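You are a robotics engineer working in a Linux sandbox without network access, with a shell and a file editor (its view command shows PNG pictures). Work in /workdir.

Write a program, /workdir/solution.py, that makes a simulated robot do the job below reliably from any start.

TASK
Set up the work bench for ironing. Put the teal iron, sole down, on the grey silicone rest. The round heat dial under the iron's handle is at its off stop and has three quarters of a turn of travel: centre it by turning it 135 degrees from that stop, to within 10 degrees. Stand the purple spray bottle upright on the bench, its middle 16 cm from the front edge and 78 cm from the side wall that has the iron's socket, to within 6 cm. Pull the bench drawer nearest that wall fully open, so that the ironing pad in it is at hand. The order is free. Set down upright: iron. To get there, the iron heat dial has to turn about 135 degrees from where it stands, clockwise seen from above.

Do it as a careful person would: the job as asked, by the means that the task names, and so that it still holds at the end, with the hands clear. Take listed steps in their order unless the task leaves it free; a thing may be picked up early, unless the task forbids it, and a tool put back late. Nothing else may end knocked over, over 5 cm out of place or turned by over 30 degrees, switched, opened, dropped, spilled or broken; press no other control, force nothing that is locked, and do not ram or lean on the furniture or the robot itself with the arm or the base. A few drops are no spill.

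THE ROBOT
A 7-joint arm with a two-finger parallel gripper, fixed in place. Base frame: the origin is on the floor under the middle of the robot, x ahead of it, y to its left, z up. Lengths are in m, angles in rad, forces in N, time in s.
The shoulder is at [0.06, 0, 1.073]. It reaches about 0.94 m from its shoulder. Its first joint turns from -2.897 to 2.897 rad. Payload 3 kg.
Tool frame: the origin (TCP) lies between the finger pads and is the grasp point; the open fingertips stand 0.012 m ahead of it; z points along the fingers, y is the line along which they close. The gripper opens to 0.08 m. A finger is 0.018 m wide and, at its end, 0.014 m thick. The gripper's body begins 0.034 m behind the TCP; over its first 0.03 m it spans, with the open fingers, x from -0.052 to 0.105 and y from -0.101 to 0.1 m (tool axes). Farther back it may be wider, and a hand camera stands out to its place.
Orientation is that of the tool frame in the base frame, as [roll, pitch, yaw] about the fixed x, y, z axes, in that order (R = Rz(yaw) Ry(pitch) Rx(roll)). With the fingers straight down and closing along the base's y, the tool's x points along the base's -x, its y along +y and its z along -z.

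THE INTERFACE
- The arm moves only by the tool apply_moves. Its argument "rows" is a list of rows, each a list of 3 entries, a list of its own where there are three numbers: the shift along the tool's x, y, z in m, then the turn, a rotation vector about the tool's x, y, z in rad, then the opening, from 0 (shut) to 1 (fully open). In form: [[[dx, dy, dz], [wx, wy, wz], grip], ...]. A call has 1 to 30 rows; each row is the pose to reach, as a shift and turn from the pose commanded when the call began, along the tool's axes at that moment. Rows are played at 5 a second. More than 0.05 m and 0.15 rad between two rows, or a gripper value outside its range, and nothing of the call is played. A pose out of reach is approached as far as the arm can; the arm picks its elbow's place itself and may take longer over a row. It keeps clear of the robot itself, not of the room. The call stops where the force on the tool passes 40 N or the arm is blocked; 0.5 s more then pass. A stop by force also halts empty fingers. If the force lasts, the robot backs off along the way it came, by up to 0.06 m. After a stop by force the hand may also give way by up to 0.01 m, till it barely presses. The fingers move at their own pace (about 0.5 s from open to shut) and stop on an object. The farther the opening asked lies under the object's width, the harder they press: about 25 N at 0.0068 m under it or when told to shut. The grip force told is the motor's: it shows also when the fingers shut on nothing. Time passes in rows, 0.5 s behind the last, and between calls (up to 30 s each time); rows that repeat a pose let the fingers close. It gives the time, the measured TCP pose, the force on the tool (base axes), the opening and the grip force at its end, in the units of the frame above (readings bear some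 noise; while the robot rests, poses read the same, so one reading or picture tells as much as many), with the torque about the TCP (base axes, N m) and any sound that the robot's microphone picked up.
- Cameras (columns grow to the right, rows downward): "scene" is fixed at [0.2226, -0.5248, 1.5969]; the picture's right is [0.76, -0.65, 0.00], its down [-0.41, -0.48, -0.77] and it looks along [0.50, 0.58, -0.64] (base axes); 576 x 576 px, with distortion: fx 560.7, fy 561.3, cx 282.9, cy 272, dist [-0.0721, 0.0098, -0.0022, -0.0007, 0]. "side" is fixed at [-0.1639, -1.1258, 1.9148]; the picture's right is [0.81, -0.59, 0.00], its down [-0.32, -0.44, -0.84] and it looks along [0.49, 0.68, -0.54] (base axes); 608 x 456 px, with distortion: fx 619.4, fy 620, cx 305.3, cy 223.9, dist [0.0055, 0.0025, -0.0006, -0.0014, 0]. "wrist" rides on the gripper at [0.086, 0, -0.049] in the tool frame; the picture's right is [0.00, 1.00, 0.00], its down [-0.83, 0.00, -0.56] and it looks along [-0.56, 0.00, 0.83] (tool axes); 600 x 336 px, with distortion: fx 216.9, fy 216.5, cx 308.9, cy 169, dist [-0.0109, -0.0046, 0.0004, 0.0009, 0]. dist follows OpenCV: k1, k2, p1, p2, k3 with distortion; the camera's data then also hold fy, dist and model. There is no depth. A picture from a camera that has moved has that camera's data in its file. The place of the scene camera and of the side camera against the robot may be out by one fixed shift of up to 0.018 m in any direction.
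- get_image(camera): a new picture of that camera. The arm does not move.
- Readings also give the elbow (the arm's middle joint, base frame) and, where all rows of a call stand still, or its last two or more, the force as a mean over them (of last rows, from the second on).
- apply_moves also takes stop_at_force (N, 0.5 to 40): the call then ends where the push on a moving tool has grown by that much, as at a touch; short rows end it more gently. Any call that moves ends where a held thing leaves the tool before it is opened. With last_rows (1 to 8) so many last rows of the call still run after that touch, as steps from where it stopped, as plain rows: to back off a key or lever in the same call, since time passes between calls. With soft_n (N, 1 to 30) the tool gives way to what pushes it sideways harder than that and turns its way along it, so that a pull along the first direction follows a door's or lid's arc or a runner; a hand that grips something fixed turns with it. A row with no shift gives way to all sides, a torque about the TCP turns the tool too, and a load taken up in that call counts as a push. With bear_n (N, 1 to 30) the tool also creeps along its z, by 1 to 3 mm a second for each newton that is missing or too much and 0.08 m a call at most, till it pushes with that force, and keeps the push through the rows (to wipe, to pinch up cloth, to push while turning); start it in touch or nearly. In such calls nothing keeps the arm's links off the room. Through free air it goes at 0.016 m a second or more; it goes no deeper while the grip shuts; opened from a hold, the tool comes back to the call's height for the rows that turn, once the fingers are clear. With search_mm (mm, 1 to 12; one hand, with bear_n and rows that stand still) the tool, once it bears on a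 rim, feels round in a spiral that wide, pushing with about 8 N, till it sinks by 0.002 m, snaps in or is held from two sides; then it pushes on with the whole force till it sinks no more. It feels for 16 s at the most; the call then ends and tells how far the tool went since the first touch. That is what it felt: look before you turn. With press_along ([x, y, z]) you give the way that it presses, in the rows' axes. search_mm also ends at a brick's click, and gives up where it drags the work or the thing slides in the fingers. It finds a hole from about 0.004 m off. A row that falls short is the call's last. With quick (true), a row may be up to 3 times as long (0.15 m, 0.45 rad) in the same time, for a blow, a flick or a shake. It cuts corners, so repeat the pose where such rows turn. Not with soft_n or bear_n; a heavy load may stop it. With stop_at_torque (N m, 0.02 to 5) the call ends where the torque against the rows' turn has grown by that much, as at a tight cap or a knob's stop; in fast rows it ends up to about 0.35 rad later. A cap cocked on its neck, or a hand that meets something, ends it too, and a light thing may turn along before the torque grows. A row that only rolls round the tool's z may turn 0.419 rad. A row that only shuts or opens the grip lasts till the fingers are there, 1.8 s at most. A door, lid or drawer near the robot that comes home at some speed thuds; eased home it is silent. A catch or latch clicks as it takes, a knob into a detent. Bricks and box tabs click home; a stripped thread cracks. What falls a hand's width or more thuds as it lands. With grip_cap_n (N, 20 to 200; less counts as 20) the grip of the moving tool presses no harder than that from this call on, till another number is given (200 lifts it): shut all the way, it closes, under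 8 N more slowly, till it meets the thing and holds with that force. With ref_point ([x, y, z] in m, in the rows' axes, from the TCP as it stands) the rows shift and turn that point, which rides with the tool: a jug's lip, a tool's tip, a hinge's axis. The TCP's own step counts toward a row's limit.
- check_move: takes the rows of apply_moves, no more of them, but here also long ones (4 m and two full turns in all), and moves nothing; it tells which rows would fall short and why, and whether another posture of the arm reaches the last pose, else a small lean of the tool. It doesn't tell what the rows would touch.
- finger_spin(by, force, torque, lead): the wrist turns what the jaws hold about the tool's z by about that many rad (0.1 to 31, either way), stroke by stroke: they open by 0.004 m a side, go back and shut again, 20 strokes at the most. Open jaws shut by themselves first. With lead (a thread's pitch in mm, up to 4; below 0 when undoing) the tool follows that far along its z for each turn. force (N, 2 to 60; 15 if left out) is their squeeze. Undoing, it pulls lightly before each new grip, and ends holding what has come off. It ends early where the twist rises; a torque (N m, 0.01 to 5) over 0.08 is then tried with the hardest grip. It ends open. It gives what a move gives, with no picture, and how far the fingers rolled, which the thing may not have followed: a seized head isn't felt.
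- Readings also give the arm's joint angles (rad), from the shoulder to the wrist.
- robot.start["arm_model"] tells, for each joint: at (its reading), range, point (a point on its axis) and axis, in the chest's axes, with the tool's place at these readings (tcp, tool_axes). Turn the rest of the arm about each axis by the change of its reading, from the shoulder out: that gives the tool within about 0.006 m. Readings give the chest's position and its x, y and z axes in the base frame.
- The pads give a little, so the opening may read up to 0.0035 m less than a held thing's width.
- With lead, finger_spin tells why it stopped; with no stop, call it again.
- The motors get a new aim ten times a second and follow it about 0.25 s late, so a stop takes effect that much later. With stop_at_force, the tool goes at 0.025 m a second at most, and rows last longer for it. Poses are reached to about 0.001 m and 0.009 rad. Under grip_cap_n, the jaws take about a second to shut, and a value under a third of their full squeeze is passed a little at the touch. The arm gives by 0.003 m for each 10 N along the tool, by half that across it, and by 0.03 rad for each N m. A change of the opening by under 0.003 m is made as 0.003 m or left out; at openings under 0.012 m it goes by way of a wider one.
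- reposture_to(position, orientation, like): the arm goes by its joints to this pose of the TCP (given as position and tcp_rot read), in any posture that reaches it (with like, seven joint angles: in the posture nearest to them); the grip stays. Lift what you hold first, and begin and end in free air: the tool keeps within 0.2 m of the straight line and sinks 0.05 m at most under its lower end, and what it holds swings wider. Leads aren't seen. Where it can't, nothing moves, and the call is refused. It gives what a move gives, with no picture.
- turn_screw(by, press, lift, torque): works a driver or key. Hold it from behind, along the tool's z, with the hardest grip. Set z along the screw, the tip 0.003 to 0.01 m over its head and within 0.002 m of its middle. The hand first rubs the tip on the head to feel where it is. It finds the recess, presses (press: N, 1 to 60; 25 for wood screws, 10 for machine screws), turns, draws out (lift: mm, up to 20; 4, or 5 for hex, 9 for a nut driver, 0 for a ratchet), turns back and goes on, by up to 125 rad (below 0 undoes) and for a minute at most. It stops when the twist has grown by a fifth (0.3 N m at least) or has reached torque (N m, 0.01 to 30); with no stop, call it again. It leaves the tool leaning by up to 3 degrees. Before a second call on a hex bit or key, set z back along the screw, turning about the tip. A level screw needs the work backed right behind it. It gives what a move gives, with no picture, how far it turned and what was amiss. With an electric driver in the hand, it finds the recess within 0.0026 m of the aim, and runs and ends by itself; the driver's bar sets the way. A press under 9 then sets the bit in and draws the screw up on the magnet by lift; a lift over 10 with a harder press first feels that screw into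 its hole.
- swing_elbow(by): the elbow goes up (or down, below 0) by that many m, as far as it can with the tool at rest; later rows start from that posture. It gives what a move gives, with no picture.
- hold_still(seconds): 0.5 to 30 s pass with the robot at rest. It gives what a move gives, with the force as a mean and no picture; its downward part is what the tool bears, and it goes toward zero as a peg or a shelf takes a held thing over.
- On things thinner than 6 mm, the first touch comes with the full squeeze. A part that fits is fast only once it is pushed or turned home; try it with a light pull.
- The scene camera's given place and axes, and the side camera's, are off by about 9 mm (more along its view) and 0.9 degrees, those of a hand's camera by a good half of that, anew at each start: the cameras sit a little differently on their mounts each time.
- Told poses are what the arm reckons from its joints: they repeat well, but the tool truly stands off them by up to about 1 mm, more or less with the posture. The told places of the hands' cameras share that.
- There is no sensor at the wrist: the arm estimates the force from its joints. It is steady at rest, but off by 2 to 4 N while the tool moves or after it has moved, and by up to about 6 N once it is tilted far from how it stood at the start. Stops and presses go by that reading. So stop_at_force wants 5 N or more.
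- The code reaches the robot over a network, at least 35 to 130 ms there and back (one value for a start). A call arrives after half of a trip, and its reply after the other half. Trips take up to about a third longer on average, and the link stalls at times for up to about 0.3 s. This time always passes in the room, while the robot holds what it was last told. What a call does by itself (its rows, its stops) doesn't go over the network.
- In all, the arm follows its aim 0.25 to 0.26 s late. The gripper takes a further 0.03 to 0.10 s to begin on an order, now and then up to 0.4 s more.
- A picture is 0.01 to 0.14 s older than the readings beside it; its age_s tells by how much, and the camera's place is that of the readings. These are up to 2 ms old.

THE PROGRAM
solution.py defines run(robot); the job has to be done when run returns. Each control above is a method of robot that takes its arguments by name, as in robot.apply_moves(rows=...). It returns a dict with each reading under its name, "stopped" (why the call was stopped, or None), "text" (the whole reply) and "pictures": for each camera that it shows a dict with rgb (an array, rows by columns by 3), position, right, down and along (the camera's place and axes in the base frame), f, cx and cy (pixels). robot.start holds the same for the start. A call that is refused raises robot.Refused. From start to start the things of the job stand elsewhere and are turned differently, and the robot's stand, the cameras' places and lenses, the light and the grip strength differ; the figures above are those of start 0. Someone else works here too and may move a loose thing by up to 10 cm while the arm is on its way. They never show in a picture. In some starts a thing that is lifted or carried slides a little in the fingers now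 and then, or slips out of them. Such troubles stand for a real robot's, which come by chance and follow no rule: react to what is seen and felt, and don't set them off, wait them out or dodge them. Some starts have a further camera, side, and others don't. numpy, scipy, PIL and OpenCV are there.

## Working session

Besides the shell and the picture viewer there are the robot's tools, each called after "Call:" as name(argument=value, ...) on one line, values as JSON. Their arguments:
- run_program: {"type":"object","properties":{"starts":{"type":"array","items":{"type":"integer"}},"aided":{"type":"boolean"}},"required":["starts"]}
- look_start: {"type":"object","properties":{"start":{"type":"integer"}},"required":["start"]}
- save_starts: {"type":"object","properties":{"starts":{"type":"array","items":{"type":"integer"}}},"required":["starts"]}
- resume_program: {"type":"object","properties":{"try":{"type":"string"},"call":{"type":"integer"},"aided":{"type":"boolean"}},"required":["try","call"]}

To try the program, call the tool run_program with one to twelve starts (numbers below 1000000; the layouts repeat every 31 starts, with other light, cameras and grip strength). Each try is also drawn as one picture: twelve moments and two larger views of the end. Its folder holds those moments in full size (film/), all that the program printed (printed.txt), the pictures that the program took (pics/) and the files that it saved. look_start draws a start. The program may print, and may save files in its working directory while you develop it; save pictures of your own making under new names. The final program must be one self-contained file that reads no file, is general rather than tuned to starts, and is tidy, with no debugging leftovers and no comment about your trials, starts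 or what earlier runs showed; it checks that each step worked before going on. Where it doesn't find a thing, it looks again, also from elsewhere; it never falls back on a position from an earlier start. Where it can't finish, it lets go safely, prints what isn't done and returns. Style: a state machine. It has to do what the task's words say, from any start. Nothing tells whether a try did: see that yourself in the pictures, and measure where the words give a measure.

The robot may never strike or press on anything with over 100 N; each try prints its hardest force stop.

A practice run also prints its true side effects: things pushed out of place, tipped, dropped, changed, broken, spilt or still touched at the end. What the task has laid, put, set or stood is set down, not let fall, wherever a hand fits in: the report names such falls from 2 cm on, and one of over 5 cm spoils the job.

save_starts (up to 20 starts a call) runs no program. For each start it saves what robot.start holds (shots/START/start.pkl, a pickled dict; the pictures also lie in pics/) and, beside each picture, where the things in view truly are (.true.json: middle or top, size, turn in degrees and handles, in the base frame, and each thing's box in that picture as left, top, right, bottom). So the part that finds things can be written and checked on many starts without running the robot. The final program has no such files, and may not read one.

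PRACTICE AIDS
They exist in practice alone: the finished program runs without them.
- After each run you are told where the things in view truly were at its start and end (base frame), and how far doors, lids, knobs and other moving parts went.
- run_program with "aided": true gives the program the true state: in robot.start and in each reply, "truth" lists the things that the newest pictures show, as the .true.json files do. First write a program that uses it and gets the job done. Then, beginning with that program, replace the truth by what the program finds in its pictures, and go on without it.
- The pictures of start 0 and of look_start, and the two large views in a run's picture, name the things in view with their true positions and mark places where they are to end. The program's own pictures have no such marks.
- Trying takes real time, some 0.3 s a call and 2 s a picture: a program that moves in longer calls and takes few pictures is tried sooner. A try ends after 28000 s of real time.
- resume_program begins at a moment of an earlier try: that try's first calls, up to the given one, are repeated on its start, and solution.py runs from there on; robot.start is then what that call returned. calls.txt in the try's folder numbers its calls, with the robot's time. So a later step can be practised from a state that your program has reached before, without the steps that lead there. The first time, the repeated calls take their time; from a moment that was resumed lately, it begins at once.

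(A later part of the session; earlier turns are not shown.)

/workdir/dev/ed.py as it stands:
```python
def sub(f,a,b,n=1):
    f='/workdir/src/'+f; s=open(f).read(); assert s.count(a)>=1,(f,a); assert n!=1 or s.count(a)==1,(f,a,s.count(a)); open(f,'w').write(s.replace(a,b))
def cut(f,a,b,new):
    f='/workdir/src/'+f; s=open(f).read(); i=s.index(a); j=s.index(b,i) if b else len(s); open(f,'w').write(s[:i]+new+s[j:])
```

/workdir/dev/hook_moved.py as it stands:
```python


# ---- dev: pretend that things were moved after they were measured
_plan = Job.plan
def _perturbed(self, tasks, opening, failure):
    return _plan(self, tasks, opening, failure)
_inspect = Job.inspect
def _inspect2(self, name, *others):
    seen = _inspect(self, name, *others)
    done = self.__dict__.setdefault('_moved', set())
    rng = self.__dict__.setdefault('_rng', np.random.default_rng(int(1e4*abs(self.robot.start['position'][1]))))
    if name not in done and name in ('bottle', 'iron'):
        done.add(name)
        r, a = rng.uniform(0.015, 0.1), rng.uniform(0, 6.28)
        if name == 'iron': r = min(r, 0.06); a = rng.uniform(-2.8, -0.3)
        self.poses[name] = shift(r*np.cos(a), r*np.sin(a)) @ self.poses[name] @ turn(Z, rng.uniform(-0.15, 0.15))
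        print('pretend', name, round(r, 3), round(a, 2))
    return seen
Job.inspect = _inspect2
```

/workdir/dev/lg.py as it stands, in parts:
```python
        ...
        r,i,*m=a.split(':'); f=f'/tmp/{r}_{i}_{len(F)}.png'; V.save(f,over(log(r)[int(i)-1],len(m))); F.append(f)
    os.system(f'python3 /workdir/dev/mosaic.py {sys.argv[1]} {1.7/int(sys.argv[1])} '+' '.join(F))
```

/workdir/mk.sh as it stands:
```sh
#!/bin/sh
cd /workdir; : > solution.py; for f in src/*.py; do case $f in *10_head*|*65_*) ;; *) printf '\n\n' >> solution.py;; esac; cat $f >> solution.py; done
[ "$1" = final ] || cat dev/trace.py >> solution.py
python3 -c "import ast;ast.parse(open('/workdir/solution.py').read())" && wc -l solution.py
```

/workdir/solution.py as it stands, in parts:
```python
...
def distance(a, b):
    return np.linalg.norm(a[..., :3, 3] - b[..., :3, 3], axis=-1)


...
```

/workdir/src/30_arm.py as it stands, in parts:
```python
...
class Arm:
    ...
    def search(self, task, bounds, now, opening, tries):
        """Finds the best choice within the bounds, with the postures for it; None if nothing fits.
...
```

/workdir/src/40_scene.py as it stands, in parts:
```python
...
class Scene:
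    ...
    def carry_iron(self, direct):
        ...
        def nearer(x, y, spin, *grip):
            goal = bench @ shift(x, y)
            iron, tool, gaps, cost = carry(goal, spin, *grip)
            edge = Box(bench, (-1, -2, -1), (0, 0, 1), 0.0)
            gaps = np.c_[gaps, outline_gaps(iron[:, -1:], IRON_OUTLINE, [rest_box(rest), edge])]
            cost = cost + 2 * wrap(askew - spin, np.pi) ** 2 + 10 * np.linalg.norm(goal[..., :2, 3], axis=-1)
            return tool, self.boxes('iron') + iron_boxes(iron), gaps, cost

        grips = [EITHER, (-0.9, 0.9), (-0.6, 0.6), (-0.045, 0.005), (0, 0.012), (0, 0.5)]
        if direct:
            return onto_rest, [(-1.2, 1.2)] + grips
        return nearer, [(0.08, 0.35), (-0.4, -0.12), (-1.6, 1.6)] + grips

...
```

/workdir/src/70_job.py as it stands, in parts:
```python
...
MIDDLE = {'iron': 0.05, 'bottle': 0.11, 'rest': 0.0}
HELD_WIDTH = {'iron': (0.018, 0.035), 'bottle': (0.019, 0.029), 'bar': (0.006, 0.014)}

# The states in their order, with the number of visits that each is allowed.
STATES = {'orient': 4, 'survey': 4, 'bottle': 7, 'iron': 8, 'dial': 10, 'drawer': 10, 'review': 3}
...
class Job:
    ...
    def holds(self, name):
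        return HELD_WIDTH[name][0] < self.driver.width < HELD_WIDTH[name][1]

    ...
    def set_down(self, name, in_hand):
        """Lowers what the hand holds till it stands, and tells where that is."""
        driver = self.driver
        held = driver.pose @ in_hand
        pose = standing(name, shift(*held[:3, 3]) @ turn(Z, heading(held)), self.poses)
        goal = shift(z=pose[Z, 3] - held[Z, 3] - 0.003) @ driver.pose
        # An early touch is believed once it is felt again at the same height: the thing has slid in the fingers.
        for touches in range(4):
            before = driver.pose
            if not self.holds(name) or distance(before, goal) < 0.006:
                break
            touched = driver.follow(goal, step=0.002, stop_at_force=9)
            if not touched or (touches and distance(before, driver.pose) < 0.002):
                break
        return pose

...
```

```bash
cd /workdir; sed -n '/== iron 1/,/== dial 1/p' runs/017_start5/out.txt | cut -c1-190
```

```text
  53.4 == iron 1
  61.8   pic 8
  67.6   pic 9
  67.6   seen bottle (0.158 -0.773 0.000 -145.9) 15 rest (0.312 -0.476 0.000 -3.0) 187
  76.9   pic 10
  79.6   pic 11
  79.6   seen iron (0.267 -0.147 0.000 51.6) 55 rest (0.314 -0.484 0.000 -2.4) 3
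  79.6   plan [ 0.309  0.043 -0.14   0.01  -0.031  0.012  0.188]
  79.6   route 4 direct 2.2 len 2.2 [ 0.398  0.628 -0.826  1.852  1.845  0.988  1.185] [ 0.335  1.059 -0.792  0.983  0.554  1.291 -0.339]
  89.9   pic 12
  89.9   agree 0.00
  89.9   agree 0.00
  89.9   agree 0.00
  89.9   agree 0.00
  89.9   RECOVER the iron does not show where it was seen | time: 89.9 position: [0.8348, -0.0813, 0.9455] tcp_rot: [-3.0, -0.011, -3.088] contact_force: [-0.7, -0.3, 0.8] ft_torque: [0.05, 
  93.2   move {'step': 0.005, 'stop_at_force': 12} (0.230 -0.218 0.245 -132.2) F [-1.6, -0.2, -1.6] w 0.0798  
  93.2 == iron 2
  96.3   pic 13
 100.8   pic 14
 100.8   seen bottle (0.159 -0.772 0.000 -142.8) 9 rest (0.312 -0.476 0.000 -2.9) 188
 110.3   pic 15
 113.5   pic 16
 113.5   seen iron (0.267 -0.147 0.000 51.3) 36 rest (0.311 -0.480 0.000 -3.4) 74
 113.5   plan [-0.224  0.    -0.178 -0.119 -0.035  0.012  0.174]
 113.5   route 4 direct 2.4 len 2.4 [ 0.239  0.63  -0.812  1.829  1.709  1.196  1.096] [ 0.062  0.956 -0.17   0.972 -0.023  1.077 -0.138]
 123.5   pic 17
 123.5   agree 0.90
 123.5   agree 0.64
 123.5   agree 0.86
 123.5   agree 0.66
 125.1   grip 0.07 0.0697
 128.6   move {'step': 0.005, 'stop_at_force': 8} (0.248 -0.175 0.116 -127.4) F [0.4, -0.6, -0.4] w 0.0697  
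 130.2   grip 0 0.0273
 131.8   move {'step': 0.008} (0.248 -0.175 0.148 -127.5) F [0.1, -0.8, -12.4] w 0.0273  
 139.4   move {'step': 0.012, 'twist': 0.06} (0.278 -0.477 0.154 178.1) F [-1.0, 0.7, -12.0] w 0.027  
 141.1   move {'step': 0.002, 'stop_at_force': 9} (0.278 -0.477 0.147 178.1) F [-0.9, 1.0, -12.7] w 0.0096 stopped in row 5: the force on the tool changed by as much as was aske 
 143.2   grip 0.07 0.0702
 144.7   move {'step': 0.02} (0.270 -0.463 0.216 178.1) F [-1.0, -0.6, -0.7] w 0.0702  
 144.7 == iron 3
 147.2   grip 0.08 0.0801
 147.2   pic 18
 152.0   pic 19
 152.0   seen iron (0.329 -0.473 0.006 -1.5) 80 bottle (0.158 -0.770 0.000 -145.4) 22 rest (0.312 -0.476 0.000 -3.0) 102
 152.0   plan [ 0.194  0.556  0.079  0.02  -0.029  0.012  0.277]
 159.2   pic 20
 159.2   agree 0.84
 159.2   agree 0.77
 159.2   agree 0.84
 159.2   agree 0.69
 160.9   grip 0.07 0.0699
 164.3   move {'step': 0.005, 'stop_at_force': 8} (0.300 -0.472 0.122 178.4) F [-0.8, 0.1, -0.8] w 0.0699  
 170.3   grip 0 0.0096
 172.5   grip 0.07 0.0702
 174.1   move {'step': 0.02} (0.301 -0.477 0.192 178.7) F [0.9, -0.1, -0.6] w 0.0702  
 174.1   RECOVER the fingers did not close on the iron as they should | time: 174.1 position: [0.7031, -0.3134, 0.9522] tcp_rot: [3.063, -0.021, 2.335] contact_force: [0.9, -0.1, -0.6] ft_to
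 177.3   move {'step': 0.005, 'stop_at_force': 12} (0.299 -0.478 0.252 178.7) F [-0.2, -0.5, -0.2] w 0.0702  
 177.3 == iron 4
 182.0   grip 0.08 0.0801
 182.0   pic 21
 186.1   pic 22
 186.1   seen iron (0.329 -0.474 0.006 -2.3) 114 bottle (0.157 -0.771 0.000 -149.1) 37 rest (0.311 -0.477 0.000 -2.9) 79
 186.1   plan [-0.449  0.736  0.089  0.01  -0.03   0.012  0.217]
 191.7   pic 23
 191.7   agree 0.84
 191.7   agree 0.71
 191.7   agree 0.84
 191.7   agree 0.71
 193.4   grip 0.07 0.0699
 196.8   move {'step': 0.005, 'stop_at_force': 8} (0.299 -0.472 0.122 177.6) F [0.2, 0.1, -1.0] w 0.0699  
 202.8   grip 0 0.0096
 205.1   grip 0.07 0.0705
 206.5   move {'step': 0.02} (0.299 -0.478 0.192 177.8) F [-0.1, 0.3, -1.0] w 0.0705  
 206.5   RECOVER the fingers did not close on the iron as they should | time: 206.5 position: [0.701, -0.3131, 0.9517] tcp_rot: [3.052, -0.01, 2.319] contact_force: [-0.1, 0.3, -1.0] ft_torq
 209.7   move {'step': 0.005, 'stop_at_force': 12} (0.303 -0.484 0.252 177.8) F [0.3, -0.2, -1.1] w 0.0705  
 209.7 == iron 5
 213.1   grip 0.08 0.0801
 213.1   pic 24
 217.1   pic 25
 217.1   seen iron (0.328 -0.475 0.006 -3.5) 79 rest (0.313 -0.476 0.000 -3.2) 91
 217.1   plan [-0.401  0.423  0.021  0.014 -0.03   0.012  0.151]
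 225.4   pic 26
 225.4   agree 0.84
 225.4   agree 0.78
 225.4   agree 0.84
 225.4   agree 0.68
 227.1   grip 0.07 0.0699
 230.6   move {'step': 0.005, 'stop_at_force': 8} (0.298 -0.472 0.122 176.7) F [-0.9, 0.2, 1.1] w 0.0699  
 232.0   grip 0 0.0094
 234.4   grip 0.07 0.0702
 235.8   move {'step': 0.02} (0.299 -0.474 0.192 176.6) F [-0.7, -0.7, -1.3] w 0.0702  
 235.8   RECOVER the fingers did not close on the iron as they should | time: 235.8 position: [0.7042, -0.3098, 0.9517] tcp_rot: [3.122, -0.016, 2.298] contact_force: [-0.7, -0.7, -1.3] ft_t
 238.9   move {'step': 0.005, 'stop_at_force': 12} (0.294 -0.475 0.252 176.5) F [0.1, -0.3, 0.3] w 0.0702  
 238.9 == iron 6
 241.8   grip 0.08 0.0801
 241.8   pic 27
 245.7   pic 28
 245.7   seen iron (0.330 -0.475 0.006 -3.6) 90 bottle (0.157 -0.770 0.000 -148.6) 24 rest (0.312 -0.477 0.000 -2.9) 124
 245.7   plan [-0.006  0.804  0.02   0.014 -0.03   0.012  0.483]
 254.5   pic 29
 254.5   agree 0.84
 254.5   agree 0.70
 254.5   agree 0.84
 254.5   agree 0.78
 256.2   grip 0.07 0.0699
 259.8   move {'step': 0.005, 'stop_at_force': 8} (0.300 -0.473 0.122 176.1) F [0.5, -1.0, -1.3] w 0.0699  
 265.9   grip 0 0.0094
 268.2   grip 0.07 0.0699
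 269.8   move {'step': 0.02} (0.301 -0.474 0.192 176.1) F [0.1, -0.5, -1.0] w 0.0699  
 269.8   RECOVER the fingers did not close on the iron as they should | time: 269.8 position: [0.7056, -0.3114, 0.9523] tcp_rot: [3.126, -0.012, 2.29] contact_force: [0.1, -0.5, -1.0] ft_tor
 272.8   move {'step': 0.005, 'stop_at_force': 12} (0.295 -0.474 0.251 176.1) F [-0.4, -0.8, -1.1] w 0.0699  
 272.8 == iron 7
 275.8   grip 0.08 0.0801
 275.8   pic 30
 279.5   pic 31
 279.5   seen iron (0.332 -0.475 0.006 -3.6) 99 bottle (0.157 -0.770 0.000 -149.4) 30 rest (0.311 -0.477 0.000 -3.1) 74
 279.5   plan [-0.389  0.484  0.044  0.029 -0.032  0.012  0.153]
 287.1   pic 32
 287.1   agree 0.84
 287.1   agree 0.68
 287.1   agree 0.84
 287.1   agree 0.78
 288.8   grip 0.07 0.0699
 292.4   move {'step': 0.005, 'stop_at_force': 8} (0.299 -0.472 0.123 176.2) F [0.1, -1.1, -0.4] w 0.0699  
 298.4   grip 0 0.0094
 300.5   grip 0.07 0.0697
 302.0   move {'step': 0.02} (0.301 -0.475 0.192 176.1) F [-0.2, 0.3, -0.3] w 0.0697  
 302.0   RECOVER the fingers did not close on the iron as they should | time: 302.0 position: [0.7043, -0.3123, 0.9523] tcp_rot: [3.095, -0.03, 2.29] contact_force: [-0.2, 0.3, -0.3] ft_torq
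 305.0   move {'step': 0.005, 'stop_at_force': 12} (0.297 -0.470 0.252 176.1) F [-0.2, -1.2, 0.1] w 0.0697  
 305.0 == iron 8
 307.6   grip 0.08 0.0796
 307.6   pic 33
 311.5   pic 34
 311.5   seen iron (0.332 -0.475 0.006 -4.1) 89 rest (0.313 -0.474 0.000 -3.9) 82
 311.5   plan [-0.088  0.81  -0.039  0.036 -0.033  0.011  0.146]
 320.1   pic 35
 320.1   agree 0.85
 320.1   agree 0.76
 320.1   agree 0.79
 320.1   agree 0.70
 321.6   grip 0.07 0.0697
 325.0   move {'step': 0.005, 'stop_at_force': 8} (0.299 -0.474 0.123 175.7) F [-0.9, -0.8, 0.2] w 0.0697  
 331.0   grip 0 0.0094
 333.4   grip 0.07 0.0697
 334.8   move {'step': 0.02} (0.301 -0.471 0.193 175.7) F [-0.5, -0.7, 0.9] w 0.0697  
 334.8   RECOVER the fingers did not close on the iron as they should | time: 334.8 position: [0.7077, -0.3095, 0.9532] tcp_rot: [-3.107, -0.035, 2.283] contact_force: [-0.5, -0.7, 0.9] ft_t
 338.1   move {'step': 0.005, 'stop_at_force': 12} (0.287 -0.462 0.251 175.6) F [-0.6, -0.5, -1.0] w 0.0697  
 338.1 == dial 1
```

View /workdir/runs/017_start5/film.png

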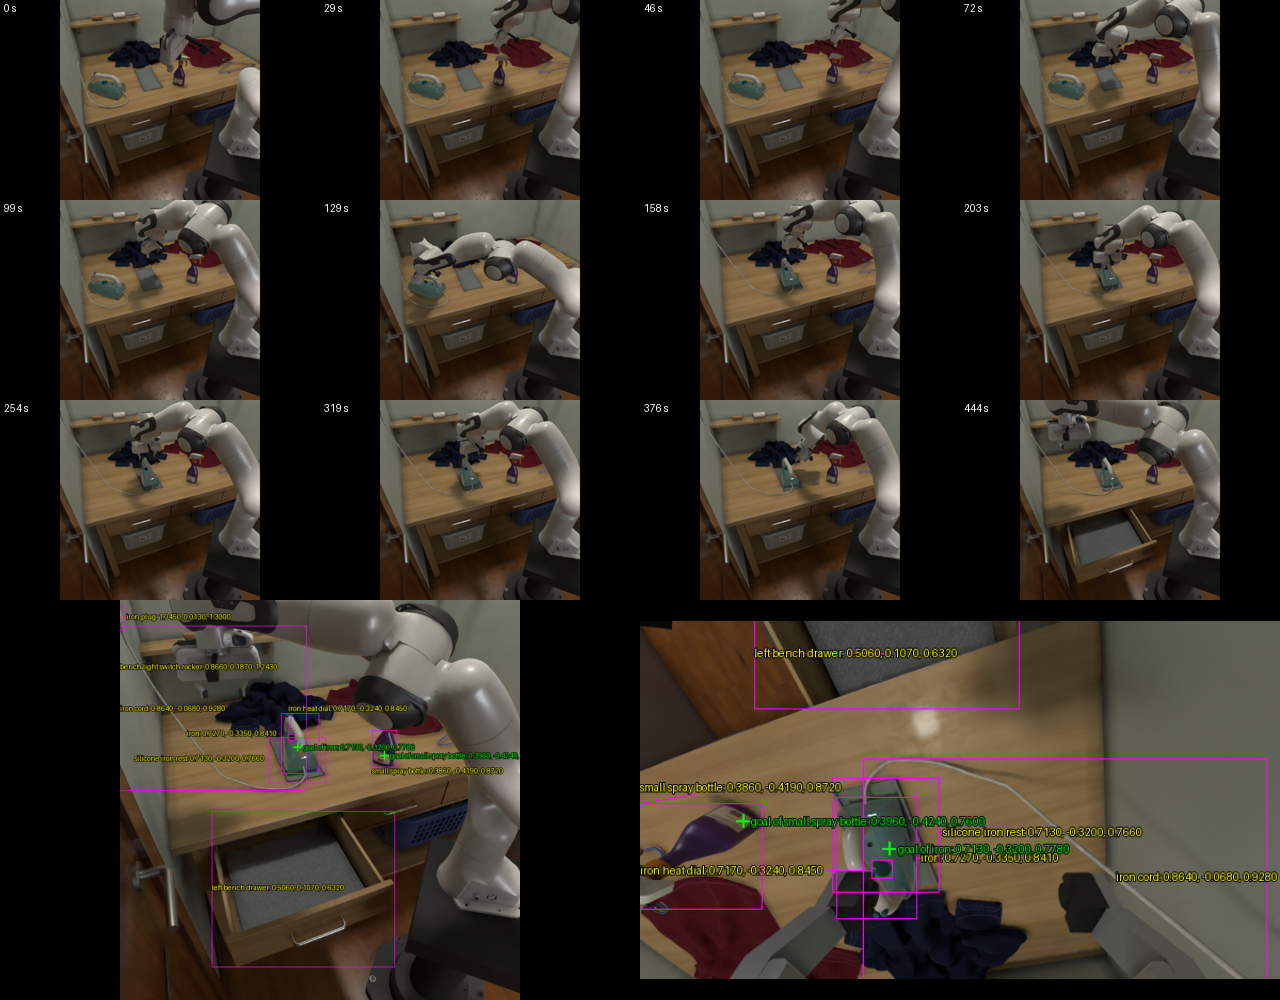

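```bash
cd /workdir; python3 - <<'EOF'
import re,glob
rows=[]
for f in sorted(glob.glob('runs/01[4-7]_*/out.txt')):
    L=open(f).read().split('\n'); st=None; ch=None
    for i,l in enumerate(L):
        m=re.search(r'== (\w+)',l)
        if m: st=m.group(1)
        if st=='iron' and 'plan [' in l:
            ch=[float(x) for x in re.search(r'\[(.*)\]',l).group(1).split()]
        if st=='iron' and 'grip 0 0' in l:
            ws=[float(l.split()[-1])]; left=''
            for k in L[i+1:i+6]:
                if 'grip' in k[:16]: break
                m=re.search(r' w ([\d.]+)',k)
                if m: ws.append(float(m.group(1)))
                if 'left the tool' in k: left='LEFT'
            run=f.split('/')[1]
            if run[:3] in('016','017'): roll,pitch,at,depth=ch[-5:-1]
            else: (roll,pitch,at),depth=ch[-4:-1],0
            rows.append((depth,run,roll,pitch,at,ws,left))
for r in sorted(rows): print(*r)
EOF
```

```text
0 014_start100 -0.544 -0.144 -0.031 [0.0295, 0.0295, 0.0295, 0.0295, 0.0295] 
0 014_start109 -0.161 0.017 -0.024 [0.0294, 0.0294, 0.0294, 0.0294] 
0 014_start117 0.154 0.288 -0.008 [0.0295, 0.0295, 0.0295, 0.0295] 
0 014_start121 -0.337 -0.093 -0.027 [0.0296, 0.0296, 0.0292, 0.0291, 0.0291] 
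0 014_start125 0.192 -0.022 -0.015 [0.0294, 0.0294, 0.0294, 0.0294] 
0 014_start128 -0.001 -0.017 -0.015 [0.0295, 0.0294, 0.0294, 0.0294] 
0 014_start130 -0.009 0.029 -0.023 [0.0293, 0.0293, 0.0293, 0.0292] 
0 014_start130 0.008 0.021 -0.023 [0.0293, 0.0293, 0.0293, 0.0293, 0.0293] 
0 014_start135 -0.116 -0.01 -0.005 [0.0294, 0.0294, 0.0294, 0.0294, 0.0294] 
0 014_start136 -0.048 -0.025 -0.014 [0.0293, 0.0293, 0.0293, 0.0293] 
0 014_start138 -0.047 -0.05 -0.016 [0.0294, 0.0294, 0.0294, 0.0294] 
0 014_start139 -0.059 -0.068 -0.015 [0.0292, 0.0292, 0.0292, 0.0292] 
0 014_start93 0.568 -0.098 -0.029 [0.0294, 0.0294, 0.0294, 0.0294] 
0 015_start155 0.55 -0.113 -0.027 [0.0295, 0.0295, 0.0295, 0.0295] 
0 015_start157 -0.33 0.228 -0.007 [0.0294, 0.0294, 0.0] LEFT
0 015_start157 -0.325 0.217 -0.006 [0.0294, 0.0] LEFT
0 015_start157 -0.283 0.245 -0.007 [0.0294, 0.0] LEFT
0 015_start157 -0.23 0.109 -0.01 [0.0294, 0.0294, 0.0294, 0.0294] 
0 015_start158 -0.605 0.147 -0.008 [0.0295, 0.0295, 0.0295, 0.0295] 
0 015_start160 -0.236 -0.158 -0.03 [0.0294, 0.0294, 0.0294, 0.0294] 
0 015_start162 -0.544 -0.145 -0.034 [0.0295, 0.0294, 0.0294, 0.0294, 0.0294] 
0 015_start162 0.067 -0.121 -0.027 [0.0321, 0.0318, 0.0316, 0.0316, 0.0316] 
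0 015_start168 0.438 -0.097 -0.019 [0.0294, 0.0294, 0.0294, 0.0294] 
0 015_start171 -0.143 0.004 -0.024 [0.0294, 0.0294, 0.0294, 0.0294, 0.0294] 
0 015_start172 -0.271 0.147 -0.01 [0.0295, 0.0293, 0.0293, 0.0293, 0.0293] 
0 015_start174 0.559 -0.164 -0.032 [0.0294, 0.0294, 0.0294, 0.0294] 
0 015_start179 0.179 0.258 -0.007 [0.0296, 0.0295, 0.0295, 0.0295, 0.0295] 
0 015_start182 -0.272 -0.253 -0.036 [0.0294, 0.0294, 0.0294, 0.0294] 
0 015_start182 -0.206 -0.316 -0.037 [0.0294, 0.0] LEFT
0 015_start183 -0.312 -0.082 -0.026 [0.0295, 0.0295, 0.0295, 0.0295, 0.0295] 
0.0 016_start182 -0.165 -0.305 -0.039 [0.0294, 0.0294, 0.0294, 0.0294] 
0.001 016_start162 -0.53 -0.192 -0.024 [0.0295, 0.0294, 0.0294, 0.0294] 
0.001 016_start69 -0.559 -0.204 -0.02 [0.0294, 0.0] LEFT
0.005 017_start3 -0.614 0.154 -0.009 [0.0296, 0.0292, 0.0292, 0.0292] 
0.006 017_start0 0.588 -0.083 -0.033 [0.0296, 0.0296, 0.0296, 0.0296, 0.0294] 
0.009 016_start157 -0.268 0.284 -0.006 [0.0294, 0.0294, 0.0] LEFT
0.009 016_start69 -0.633 -0.141 -0.034 [0.0292, 0.0292, 0.0292, 0.0292] 
0.009 017_start2 -0.281 0.274 -0.007 [0.0294, 0.0294, 0.0294, 0.0294] 
0.011 017_start10 -0.047 0.208 -0.005 [0.029, 0.029, 0.029, 0.029] 
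0.011 017_start5 -0.039 0.036 -0.033 [0.0094] 
0.011 017_start8 -0.447 0.222 -0.005 [0.0289, 0.0289, 0.0289, 0.0289] 
0.012 016_start157 -0.259 0.169 -0.005 [0.0282, 0.0282, 0.0282, 0.0282] 
0.012 017_start5 -0.178 -0.119 -0.035 [0.0273, 0.0273, 0.027, 0.0096] 
0.012 017_start5 0.02 0.014 -0.03 [0.0094] 
0.012 017_start5 0.021 0.014 -0.03 [0.0094] 
0.012 017_start5 0.044 0.029 -0.032 [0.0094] 
0.012 017_start5 0.079 0.02 -0.029 [0.0096] 
0.012 017_start5 0.089 0.01 -0.03 [0.0096] 
```

```bash
cd /workdir; cat > /tmp/e.py <<'EOF'
import sys; sys.path.insert(0,'/workdir/dev')
from ed import *
sub('40_scene.py', "(-0.045, 0.005), (0, 0.012), (0, 0.5)]", "(-0.045, 0.005), (0, 0.005), (0, 0.5)]")
sub('70_job.py', "if not self.holds(name) or distance(before, goal) < 0.006:", "if driver.width < EMPTY_WIDTH or distance(before, goal) < 0.006:")
sub('70_job.py', "'bar': (0.006, 0.014)}\n", "'bar': (0.006, 0.014)}\nEMPTY_WIDTH = 0.004\n")
EOF
python3 /tmp/e.py; ./mk.sh; cat dev/hook_moved.py >> solution.py; cp solution.py /tmp/moved_version.py
```

```text
1351 solution.py
```

Call:
run_program(starts=[5,36,13,17,19,21])

```text
start 5: the program ran to its end; ended at 261 s after 147 calls; force stops 0; side effects: none; picture: runs/018_start5/film.png
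truly, at the start (base frame, m): iron middle [0.916, -0.055, 0.836], turned -173.0 degrees; silicone iron rest middle [0.713, -0.321, 0.766], turned 42.0 degrees; iron heat dial middle [0.901, -0.057, 0.839], turned to 0.0 degrees (shut 0.0, open 270.0); small spray bottle middle [0.465, -0.351, 0.872], turned -4.0 degrees; work bench top [0.608, -0.637, 0.76], turned 45.0 degrees; left bench drawer middle [0.739, -0.127, 0.632], slid to 0.0 (shut 0.0, open 0.33)
truly, at the end (base frame, m): iron middle [0.715, -0.322, 0.841], turned 132.0 degrees; silicone iron rest middle [0.713, -0.321, 0.766], turned 42.0 degrees; iron heat dial middle [0.705, -0.311, 0.845], turned to 131.1 degrees (shut 0.0, open 270.0); small spray bottle middle [0.374, -0.425, 0.872], turned -11.0 degrees; work bench top [0.608, -0.637, 0.76], turned 45.0 degrees; left bench drawer middle [0.506, 0.107, 0.632], slid to 0.33 (shut 0.0, open 0.33); iron cord middle [0.854, -0.062, 0.93]; bench light switch rocker middle [0.866, 0.187, 1.243], turned to 7.0 degrees (shut -7.0, open 7.0); iron plug middle [1.045, 0.013, 1.3], turned -45.0 degrees
truly, parts that move: iron heat dial turns from 0 (shut) to 270 (open) degrees: 0 at the start, 0 to 131.1 on the way, 131.1 at the end; left bench drawer slides from 0 (shut) to 330 (open) mm: 0 at the start, 0 to 330 on the way, 330 at the end; small spray bottle trigger turns from 0 (shut) to 20 (open) degrees: -0 at the start, -0 to -0 on the way, -0 at the end; bench light switch rocker turns from -7 (shut) to 7 (open) degrees: 7 at the start, 7 to 7 on the way, 7 at the end; middle bench drawer slides from 0 (shut) to 330 (open) mm: 0 at the start, 0 to 0 on the way, 0 at the end; door handle turns from 0 (shut) to 40 (open) degrees: -0 at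 the start, -0 to -0 on the way, -0 at the end
pretend bottle 0.015 4.97
pretend iron 0.056 -2.54
iron: the iron does not show where it was seen
The bench is set up for ironing.
[1, 1, 2, 3, 3, 2, 1]

start 36: the program ran to its end; ended at 264 s after 149 calls; force stops 0; side effects: none; picture: runs/018_start36/film.png
truly, at the start (base frame, m): iron middle [0.916, -0.055, 0.836], turned -173.0 degrees; silicone iron rest middle [0.713, -0.321, 0.766], turned 42.0 degrees; iron heat dial middle [0.901, -0.057, 0.839], turned to 0.0 degrees (shut 0.0, open 270.0); small spray bottle middle [0.465, -0.351, 0.872], turned -4.0 degrees; work bench top [0.608, -0.637, 0.76], turned 45.0 degrees; left bench drawer middle [0.739, -0.127, 0.632], slid to 0.0 (shut 0.0, open 0.33); bench light switch rocker middle [0.866, 0.187, 1.243], turned to 7.0 degrees (shut -7.0, open 7.0); iron cord middle [0.907, 0.029, 0.923]
truly, at the end (base frame, m): iron middle [0.71, -0.321, 0.841], turned 131.0 degrees; silicone iron rest middle [0.713, -0.321, 0.766], turned 42.0 degrees; iron heat dial middle [0.7, -0.309, 0.845], turned to 133.1 degrees (shut 0.0, open 270.0); small spray bottle middle [0.386, -0.425, 0.872], turned -3.0 degrees; work bench top [0.608, -0.637, 0.76], turned 45.0 degrees; left bench drawer middle [0.506, 0.107, 0.632], slid to 0.33 (shut 0.0, open 0.33); iron cord middle [0.853, -0.062, 0.93]; bench light switch rocker middle [0.866, 0.187, 1.243], turned to 7.0 degrees (shut -7.0, open 7.0); iron plug middle [1.045, 0.013, 1.3], turned -45.0 degrees
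truly, parts that move: iron heat dial turns from 0 (shut) to 270 (open) degrees: 0 at the start, 0 to 133.1 on the way, 133.1 at the end; left bench drawer slides from 0 (shut) to 330 (open) mm: 0 at the start, 0 to 330 on the way, 330 at the end; bench light switch rocker turns from -7 (shut) to 7 (open) degrees: 7 at the start, 7 to 7 on the way, 7 at the end; small spray bottle trigger turns from 0 (shut) to 20 (open) degrees: -0 at the start, -0 to -0 on the way, -0 at the end; middle bench drawer slides from 0 (shut) to 330 (open) mm: 0 at the start, 0 to 0 on the way, 0 at the end; door handle turns from 0 (shut) to 40 (open) degrees: -0 at the start, -0 to -0 on the way, -0 at the end; room door turns from 0 (shut) to 90 (open) degrees: 0 at the start, 0 to 0 on the way, 0 at the end
pretend bottle 0.083 5.7
bottle: the bottle does not show where it was seen
pretend iron 0.02 -1.11
iron: the iron does not show where it was seen
The bench is set up for ironing.
[1, 1, 3, 3, 2, 2, 1]

start 13: the program ran to its end; ended at 247 s after 145 calls; force stops 0; side effects: none; picture: runs/018_start13/film.png
truly, at the start (base frame, m): iron middle [0.929, -0.001, 0.836], turned 130.0 degrees; silicone iron rest middle [0.742, -0.177, 0.766], turned 45.0 degrees; iron heat dial middle [0.92, 0.01, 0.839], turned to 0.0 degrees (shut 0.0, open 270.0); small spray bottle middle [0.572, -0.21, 0.872], turned -81.0 degrees; work bench top [0.608, -0.566, 0.76], turned 45.0 degrees; left bench drawer middle [0.739, -0.056, 0.632], slid to 0.0 (shut 0.0, open 0.33); small spray bottle trigger middle [0.568, -0.18, 0.94], turned to -0.0 degrees (shut 0.0, open 20.0)
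truly, at the end (base frame, m): iron middle [0.746, -0.168, 0.841], turned 136.0 degrees; silicone iron rest middle [0.743, -0.176, 0.766], turned 45.0 degrees; iron heat dial middle [0.735, -0.158, 0.845], turned to 136.9 degrees (shut 0.0, open 270.0); small spray bottle middle [0.394, -0.351, 0.872], turned -85.0 degrees; work bench top [0.608, -0.566, 0.76], turned 45.0 degrees; left bench drawer middle [0.506, 0.177, 0.632], slid to 0.33 (shut 0.0, open 0.33); iron cord middle [0.82, 0.07, 0.948]; bench light switch rocker middle [0.866, 0.258, 1.243], turned to 7.0 degrees (shut -7.0, open 7.0); iron plug middle [1.045, 0.084, 1.3], turned -45.0 degrees
truly, parts that move: iron heat dial turns from 0 (shut) to 270 (open) degrees: 0 at the start, 0 to 136.9 on the way, 136.9 at the end; left bench drawer slides from 0 (shut) to 330 (open) mm: 0 at the start, 0 to 330 on the way, 330 at the end; small spray bottle trigger turns from 0 (shut) to 20 (open) degrees: -0 at the start, -0 to -0 on the way, -0 at the end; bench light switch rocker turns from -7 (shut) to 7 (open) degrees: 7 at the start, 7 to 7 on the way, 7 at the end; middle bench drawer slides from 0 (shut) to 330 (open) mm: 0 at the start, 0 to 0 on the way, 0 at the end; door handle turns from 0 (shut) to 40 (open) degrees: -0 at the start, -0 to -0 on the way, -0 at the end; room door turns from 0 (shut) to 90 (open) degrees: 0 at the start, 0 to 0 on the way, 0 at the end
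pretend bottle 0.019 5.36
bottle: the bottle does not show where it was seen
pretend iron 0.03 -2.0
iron: the iron does not show where it was seen
The bench is set up for ironing.
[1, 1, 3, 3, 2, 2, 1]

start 17: the program ran to its end; ended at 277 s after 158 calls; force stops 0; side effects: none; picture: runs/018_start17/film.png
truly, at the start (base frame, m): iron middle [0.85, -0.244, 0.836], turned -44.0 degrees; silicone iron rest middle [0.707, -0.424, 0.766], turned 45.0 degrees; iron heat dial middle [0.861, -0.254, 0.839], turned to 0.0 degrees (shut 0.0, open 270.0); small spray bottle middle [0.474, -0.475, 0.872], turned 44.0 degrees; work bench top [0.573, -0.813, 0.76], turned 45.0 degrees; left bench drawer middle [0.704, -0.304, 0.632], slid to 0.0 (shut 0.0, open 0.33); door handle middle [0.584, 0.31, 1.0], turned to -0.0 degrees (shut 0.0, open 40.0); bench light switch rocker middle [0.831, 0.01, 1.243], turned to 7.0 degrees (shut -7.0, open 7.0)
truly, at the end (base frame, m): iron middle [0.695, -0.426, 0.842], turned -42.0 degrees; silicone iron rest middle [0.707, -0.424, 0.766], turned 45.0 degrees; iron heat dial middle [0.706, -0.436, 0.845], turned to 132.9 degrees (shut 0.0, open 270.0); small spray bottle middle [0.362, -0.598, 0.872], turned 44.0 degrees; work bench top [0.573, -0.813, 0.76], turned 45.0 degrees; left bench drawer middle [0.471, -0.07, 0.632], slid to 0.33 (shut 0.0, open 0.33); bench light switch rocker middle [0.831, 0.01, 1.243], turned to 7.0 degrees (shut -7.0, open 7.0); iron plug middle [1.01, -0.164, 1.3], turned -45.0 degrees; iron cord middle [0.945, -0.341, 0.929]
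truly, parts that move: iron heat dial turns from 0 (shut) to 270 (open) degrees: 0 at the start, 0 to 132.9 on the way, 132.9 at the end; left bench drawer slides from 0 (shut) to 330 (open) mm: 0 at the start, 0 to 330 on the way, 330 at the end; door handle turns from 0 (shut) to 40 (open) degrees: -0 at the start, -0 to -0 on the way, -0 at the end; bench light switch rocker turns from -7 (shut) to 7 (open) degrees: 7 at the start, 7 to 7 on the way, 7 at the end; small spray bottle trigger turns from 0 (shut) to 20 (open) degrees: -0 at the start, -0 to -0 on the way, -0 at the end; middle bench drawer slides from 0 (shut) to 330 (open) mm: 0 at the start, 0 to 0 on the way, 0 at the end; room door turns from 0 (shut) to 90 (open) degrees: 0 at the start, 0 to 0 on the way, 0 at the end
pretend bottle 0.035 3.49
bottle: the bottle does not show where it was seen
pretend iron 0.055 -2.74
iron: the iron does not show where it was seen
The bench is set up for ironing.
[1, 1, 3, 3, 3, 2, 1]

start 19: the program ran to its end; ended at 264 s after 153 calls; force stops 0; side effects: none; picture: runs/018_start19/film.png
truly, at the start (base frame, m): iron middle [0.93, -0.224, 0.836], turned 130.0 degrees; silicone iron rest middle [0.707, -0.354, 0.766], turned 45.0 degrees; iron heat dial middle [0.92, -0.213, 0.839], turned to 0.0 degrees (shut 0.0, open 270.0); small spray bottle middle [0.523, -0.479, 0.872], turned -106.0 degrees; work bench top [0.573, -0.743, 0.76], turned 45.0 degrees; left bench drawer middle [0.704, -0.233, 0.632], slid to 0.0 (shut 0.0, open 0.33); small spray bottle trigger middle [0.532, -0.45, 0.94], turned to -0.0 degrees (shut 0.0, open 20.0)
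truly, at the end (base frame, m): iron middle [0.706, -0.351, 0.841], turned 138.0 degrees; silicone iron rest middle [0.707, -0.353, 0.766], turned 45.0 degrees; iron heat dial middle [0.695, -0.341, 0.845], turned to 136.0 degrees (shut 0.0, open 270.0); small spray bottle middle [0.361, -0.523, 0.872], turned -111.0 degrees; work bench top [0.573, -0.743, 0.76], turned 45.0 degrees; left bench drawer middle [0.471, 0.001, 0.632], slid to 0.33 (shut 0.0, open 0.33); iron cord middle [0.783, -0.101, 0.949]; iron plug middle [1.01, -0.093, 1.3], turned -45.0 degrees
truly, parts that move: iron heat dial turns from 0 (shut) to 270 (open) degrees: 0 at the start, 0 to 136 on the way, 136 at the end; left bench drawer slides from 0 (shut) to 330 (open) mm: 0 at the start, 0 to 330 on the way, 330 at the end; small spray bottle trigger turns from 0 (shut) to 20 (open) degrees: -0 at the start, -0 to -0 on the way, -0 at the end; bench light switch rocker turns from -7 (shut) to 7 (open) degrees: 7 at the start, 7 to 7 on the way, 7 at the end; middle bench drawer slides from 0 (shut) to 330 (open) mm: 0 at the start, 0 to 0 on the way, 0 at the end; latch bolt slides from 0 (shut) to 14 (open) mm: -0 at the start, -0 to -0 on the way, -0 at the end; door handle turns from 0 (shut) to 40 (open) degrees: -0 at the start, -0 to -0 on the way, -0 at the end; room door turns from 0 (shut) to 90 (open) degrees: 0 at the start, 0 to 0 on the way, 0 at the end
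pretend bottle 0.069 0.26
bottle: the bottle does not show where it was seen
pretend iron 0.06 -1.45
iron: the iron does not show where it was seen
The bench is set up for ironing.
[1, 1, 3, 3, 2, 2, 1]

start 21: the program ran to its end; ended at 266 s after 145 calls; force stops 0; side effects: none; picture: runs/018_start21/film.png
truly, at the start (base frame, m): iron middle [0.581, 0.719, 0.836], turned 48.0 degrees; silicone iron rest middle [0.6, 0.45, 0.766], turned 90.0 degrees; iron heat dial middle [0.591, 0.73, 0.839], turned to 0.0 degrees (shut 0.0, open 270.0); small spray bottle middle [0.562, 0.264, 0.872], turned -161.0 degrees; work bench top [0.78, 0.08, 0.76], turned 90.0 degrees; left bench drawer middle [0.512, 0.533, 0.632], slid to 0.0 (shut 0.0, open 0.33); small spray bottle trigger middle [0.591, 0.274, 0.94], turned to -0.0 degrees (shut 0.0, open 20.0)
truly, at the end (base frame, m): iron middle [0.599, 0.449, 0.841], turned -1.0 degrees; silicone iron rest middle [0.6, 0.45, 0.766], turned 90.0 degrees; iron heat dial middle [0.614, 0.449, 0.845], turned to 130.7 degrees (shut 0.0, open 270.0); small spray bottle middle [0.486, 0.082, 0.872], turned -164.0 degrees; work bench top [0.78, 0.08, 0.76], turned 90.0 degrees; left bench drawer middle [0.182, 0.533, 0.632], slid to 0.33 (shut 0.0, open 0.33); bench light switch rocker middle [0.38, 0.845, 1.243], turned to 7.0 degrees (shut -7.0, open 7.0); iron cord middle [0.631, 0.685, 0.928]; iron plug middle [0.63, 0.848, 1.3], turned 0.0 degrees; door handle middle [-0.007, 0.882, 1.0], turned to -0.0 degrees (shut 0.0, open 40.0)
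truly, parts that move: iron heat dial turns from 0 (shut) to 270 (open) degrees: 0 at the start, 0 to 130.7 on the way, 130.7 at the end; left bench drawer slides from 0 (shut) to 330 (open) mm: 0 at the start, 0 to 330 on the way, 330 at the end; small spray bottle trigger turns from 0 (shut) to 20 (open) degrees: -0 at the start, -0 to -0 on the way, -0 at the end; bench light switch rocker turns from -7 (shut) to 7 (open) degrees: 7 at the start, 7 to 7 on the way, 7 at the end; middle bench drawer slides from 0 (shut) to 330 (open) mm: 0 at the start, 0 to 0 on the way, 0 at the end; door handle turns from 0 (shut) to 40 (open) degrees: -0 at the start, -0 to -0 on the way, -0 at the end; room door turns from 0 (shut) to 90 (open) degrees: 0 at the start, 0 to 0 on the way, 0 at the end
pretend bottle 0.044 4.64
bottle: the bottle does not show where it was seen
pretend iron 0.029 -2.03
iron: the iron does not show where it was seen
The bench is set up for ironing.
[1, 1, 3, 3, 2, 2, 1]
```

```bash
cd /workdir; for s in 17 13; do sed -n '/== iron 2/,/pointer/p' runs/018_start$s/out.txt | cut -c1-150; grep 'seen' runs/018_start$s/out.txt | tail -1; done
```

```text
  98.3 == iron 2
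 101.2   pic 16
 104.9   pic 17
 104.9   seen iron (0.256 -0.172 0.000 -178.6) 69 bottle (0.158 -0.757 0.000 -89.9) 20 rest (0.280 -0.402 0.000 0.1) 207
 104.9   route 4 direct 1.6 len 1.6 [-0.81   0.529  0.197  1.574 -0.007  0.969 -0.312] [-0.739  0.709  0.575  1.166 -0.116  1.209  1.156]
 113.7   pic 18
 113.7   route 4 direct 1.8 len 1.8 [-0.738  0.709  0.574  1.166 -0.117  1.211  1.159] [-0.922  0.443  0.483  1.921  1.337  0.484  1.027]
 119.9   pic 19
 119.9   seen iron (0.256 -0.173 0.000 -178.6) 100 bottle (0.159 -0.758 0.000 -86.2) 2 rest (0.280 -0.404 0.000 -0.3) 94
 119.9   plan [ 0.232  1.224 -0.408  0.091 -0.009  0.005  0.325]
 127.5   pic 20
 127.5   agree 0.55
 127.5   agree 0.74
 127.5   agree 0.84
 127.5   agree 0.57
 129.2   grip 0.07 0.07
 132.6   move {'step': 0.005, 'stop_at_force': 8} (0.264 -0.170 0.124 179.4) F [-0.3, 2.6, 1.1] w 0.07  
 134.2   grip 0 0.0294
 136.4   move {'step': 0.008} (0.267 -0.171 0.156 179.2) F [-0.6, 1.0, -11.2] w 0.0294  
 142.0   move {'step': 0.012, 'twist': 0.06} (0.288 -0.400 0.163 178.1) F [-0.8, 2.2, -11.0] w 0.0294  
 145.9   move {'step': 0.002, 'stop_at_force': 9} (0.288 -0.401 0.138 178.2) F [-1.7, 1.6, -7.9] w 0.0294 stopped in row 16: the force on the tool cha
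 147.4   move {'step': 0.002, 'stop_at_force': 9} (0.288 -0.401 0.138 178.3) F [-1.3, 2.2, -8.0] w 0.0294 stopped in row 4: the force on the tool chan
 149.6   grip 0.07 0.0696
 151.0   move {'step': 0.02} (0.281 -0.427 0.201 178.3) F [-0.7, 1.4, 0.2] w 0.0696  
 151.0 == iron 3
 155.6   grip 0.08 0.0801
 155.6   pic 21
 159.5   pic 22
 159.5   seen iron (0.273 -0.409 0.006 -178.0) 69 bottle (0.158 -0.758 0.000 -88.7) 18 rest (0.280 -0.403 0.000 -0.5) 105
 159.5 == dial 1
 159.5   plan [ 0.594  0.85  -0.001]
 165.5   pic 23
 165.5   seen iron (0.274 -0.404 0.006 -176.6) 48 rest (0.282 -0.400 0.000 -0.2) 43
 165.5   pointer 5.3
 276.8   seen iron (0.273 -0.414 0.006 -177.1) 86 bottle (0.157 -0.761 0.000 -90.1) 71 rest (0.278 -0.404 0.000 -0.3) 68
  90.9 == iron 2
  90.9   route 4 direct 0.8 len 0.8 [ 0.45   0.958 -0.901  1.154  1.073  1.145  0.417] [ 0.773  0.862 -1.193  1.636  0.758  1.169  0.767]
  95.4   pic 16
  99.1   pic 17
  99.1   seen iron (0.286 -0.147 0.000 -6.8) 59 bottle (0.160 -0.778 0.000 146.3) 25 rest (0.277 -0.404 0.000 -0.0) 178
  99.1   route 4 direct 1.7 len 1.7 [ 0.6    0.522 -0.998  1.904  0.628  0.915 -0.677] [ 0.529  0.754 -0.881  1.283  0.917  1.18   0.837]
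 108.2   pic 18
 108.2   route 4 direct 1.4 len 1.4 [ 0.52   0.74  -0.855  1.293  0.895  1.162  0.843] [ 0.21   0.469 -0.371  1.873  1.838  0.572  1.034]
 113.5   pic 19
 113.5   seen iron (0.285 -0.147 0.000 -5.6) 99 rest (0.276 -0.407 0.000 -0.2) 73
 113.5   plan [-0.347  0.183  0.424 -0.027 -0.028  0.005  0.437]
 120.9   pic 20
 120.9   agree 0.71
 120.9   agree 0.54
 120.9   agree 0.73
 120.9   agree 0.52
 122.5   grip 0.07 0.0699
 125.8   move {'step': 0.005, 'stop_at_force': 8} (0.257 -0.143 0.124 173.7) F [3.9, -1.4, -4.7] w 0.0699  
 127.5   grip 0 0.0292
 129.1   move {'step': 0.008} (0.259 -0.143 0.157 173.7) F [3.5, 0.3, -11.9] w 0.0289  
 134.4   move {'step': 0.012, 'twist': 0.06} (0.249 -0.401 0.162 179.3) F [0.4, -1.1, -15.1] w 0.0289  
 138.8   move {'step': 0.002, 'stop_at_force': 9} (0.248 -0.401 0.128 179.3) F [0.7, 0.9, -7.0] w 0.0281  
 141.0   grip 0.07 0.0699
 142.3   move {'step': 0.02} (0.246 -0.431 0.188 179.2) F [3.8, -0.2, -1.4] w 0.0699  
 142.3 == iron 3
 146.6   grip 0.08 0.0799
 146.6   pic 21
 150.1   pic 22
 150.1   seen iron (0.274 -0.395 0.006 1.8) 109 bottle (0.160 -0.779 0.000 145.3) 22 rest (0.277 -0.404 0.000 0.0) 74
 150.1 == dial 1
 150.1   plan [ 1.99   0.846 -0.028]
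 154.3   pic 23
 154.3   seen iron (0.275 -0.396 0.006 1.6) 111 rest (0.278 -0.403 0.000 -0.1) 39
 154.3   pointer 358.3
 247.2   seen iron (0.275 -0.395 0.006 2.0) 80 bottle (0.163 -0.780 0.000 141.2) 71 rest (0.279 -0.404 0.000 -0.1) 49
```

```bash
cd /workdir; ./mk.sh
```

```text
1351 solution.py
```

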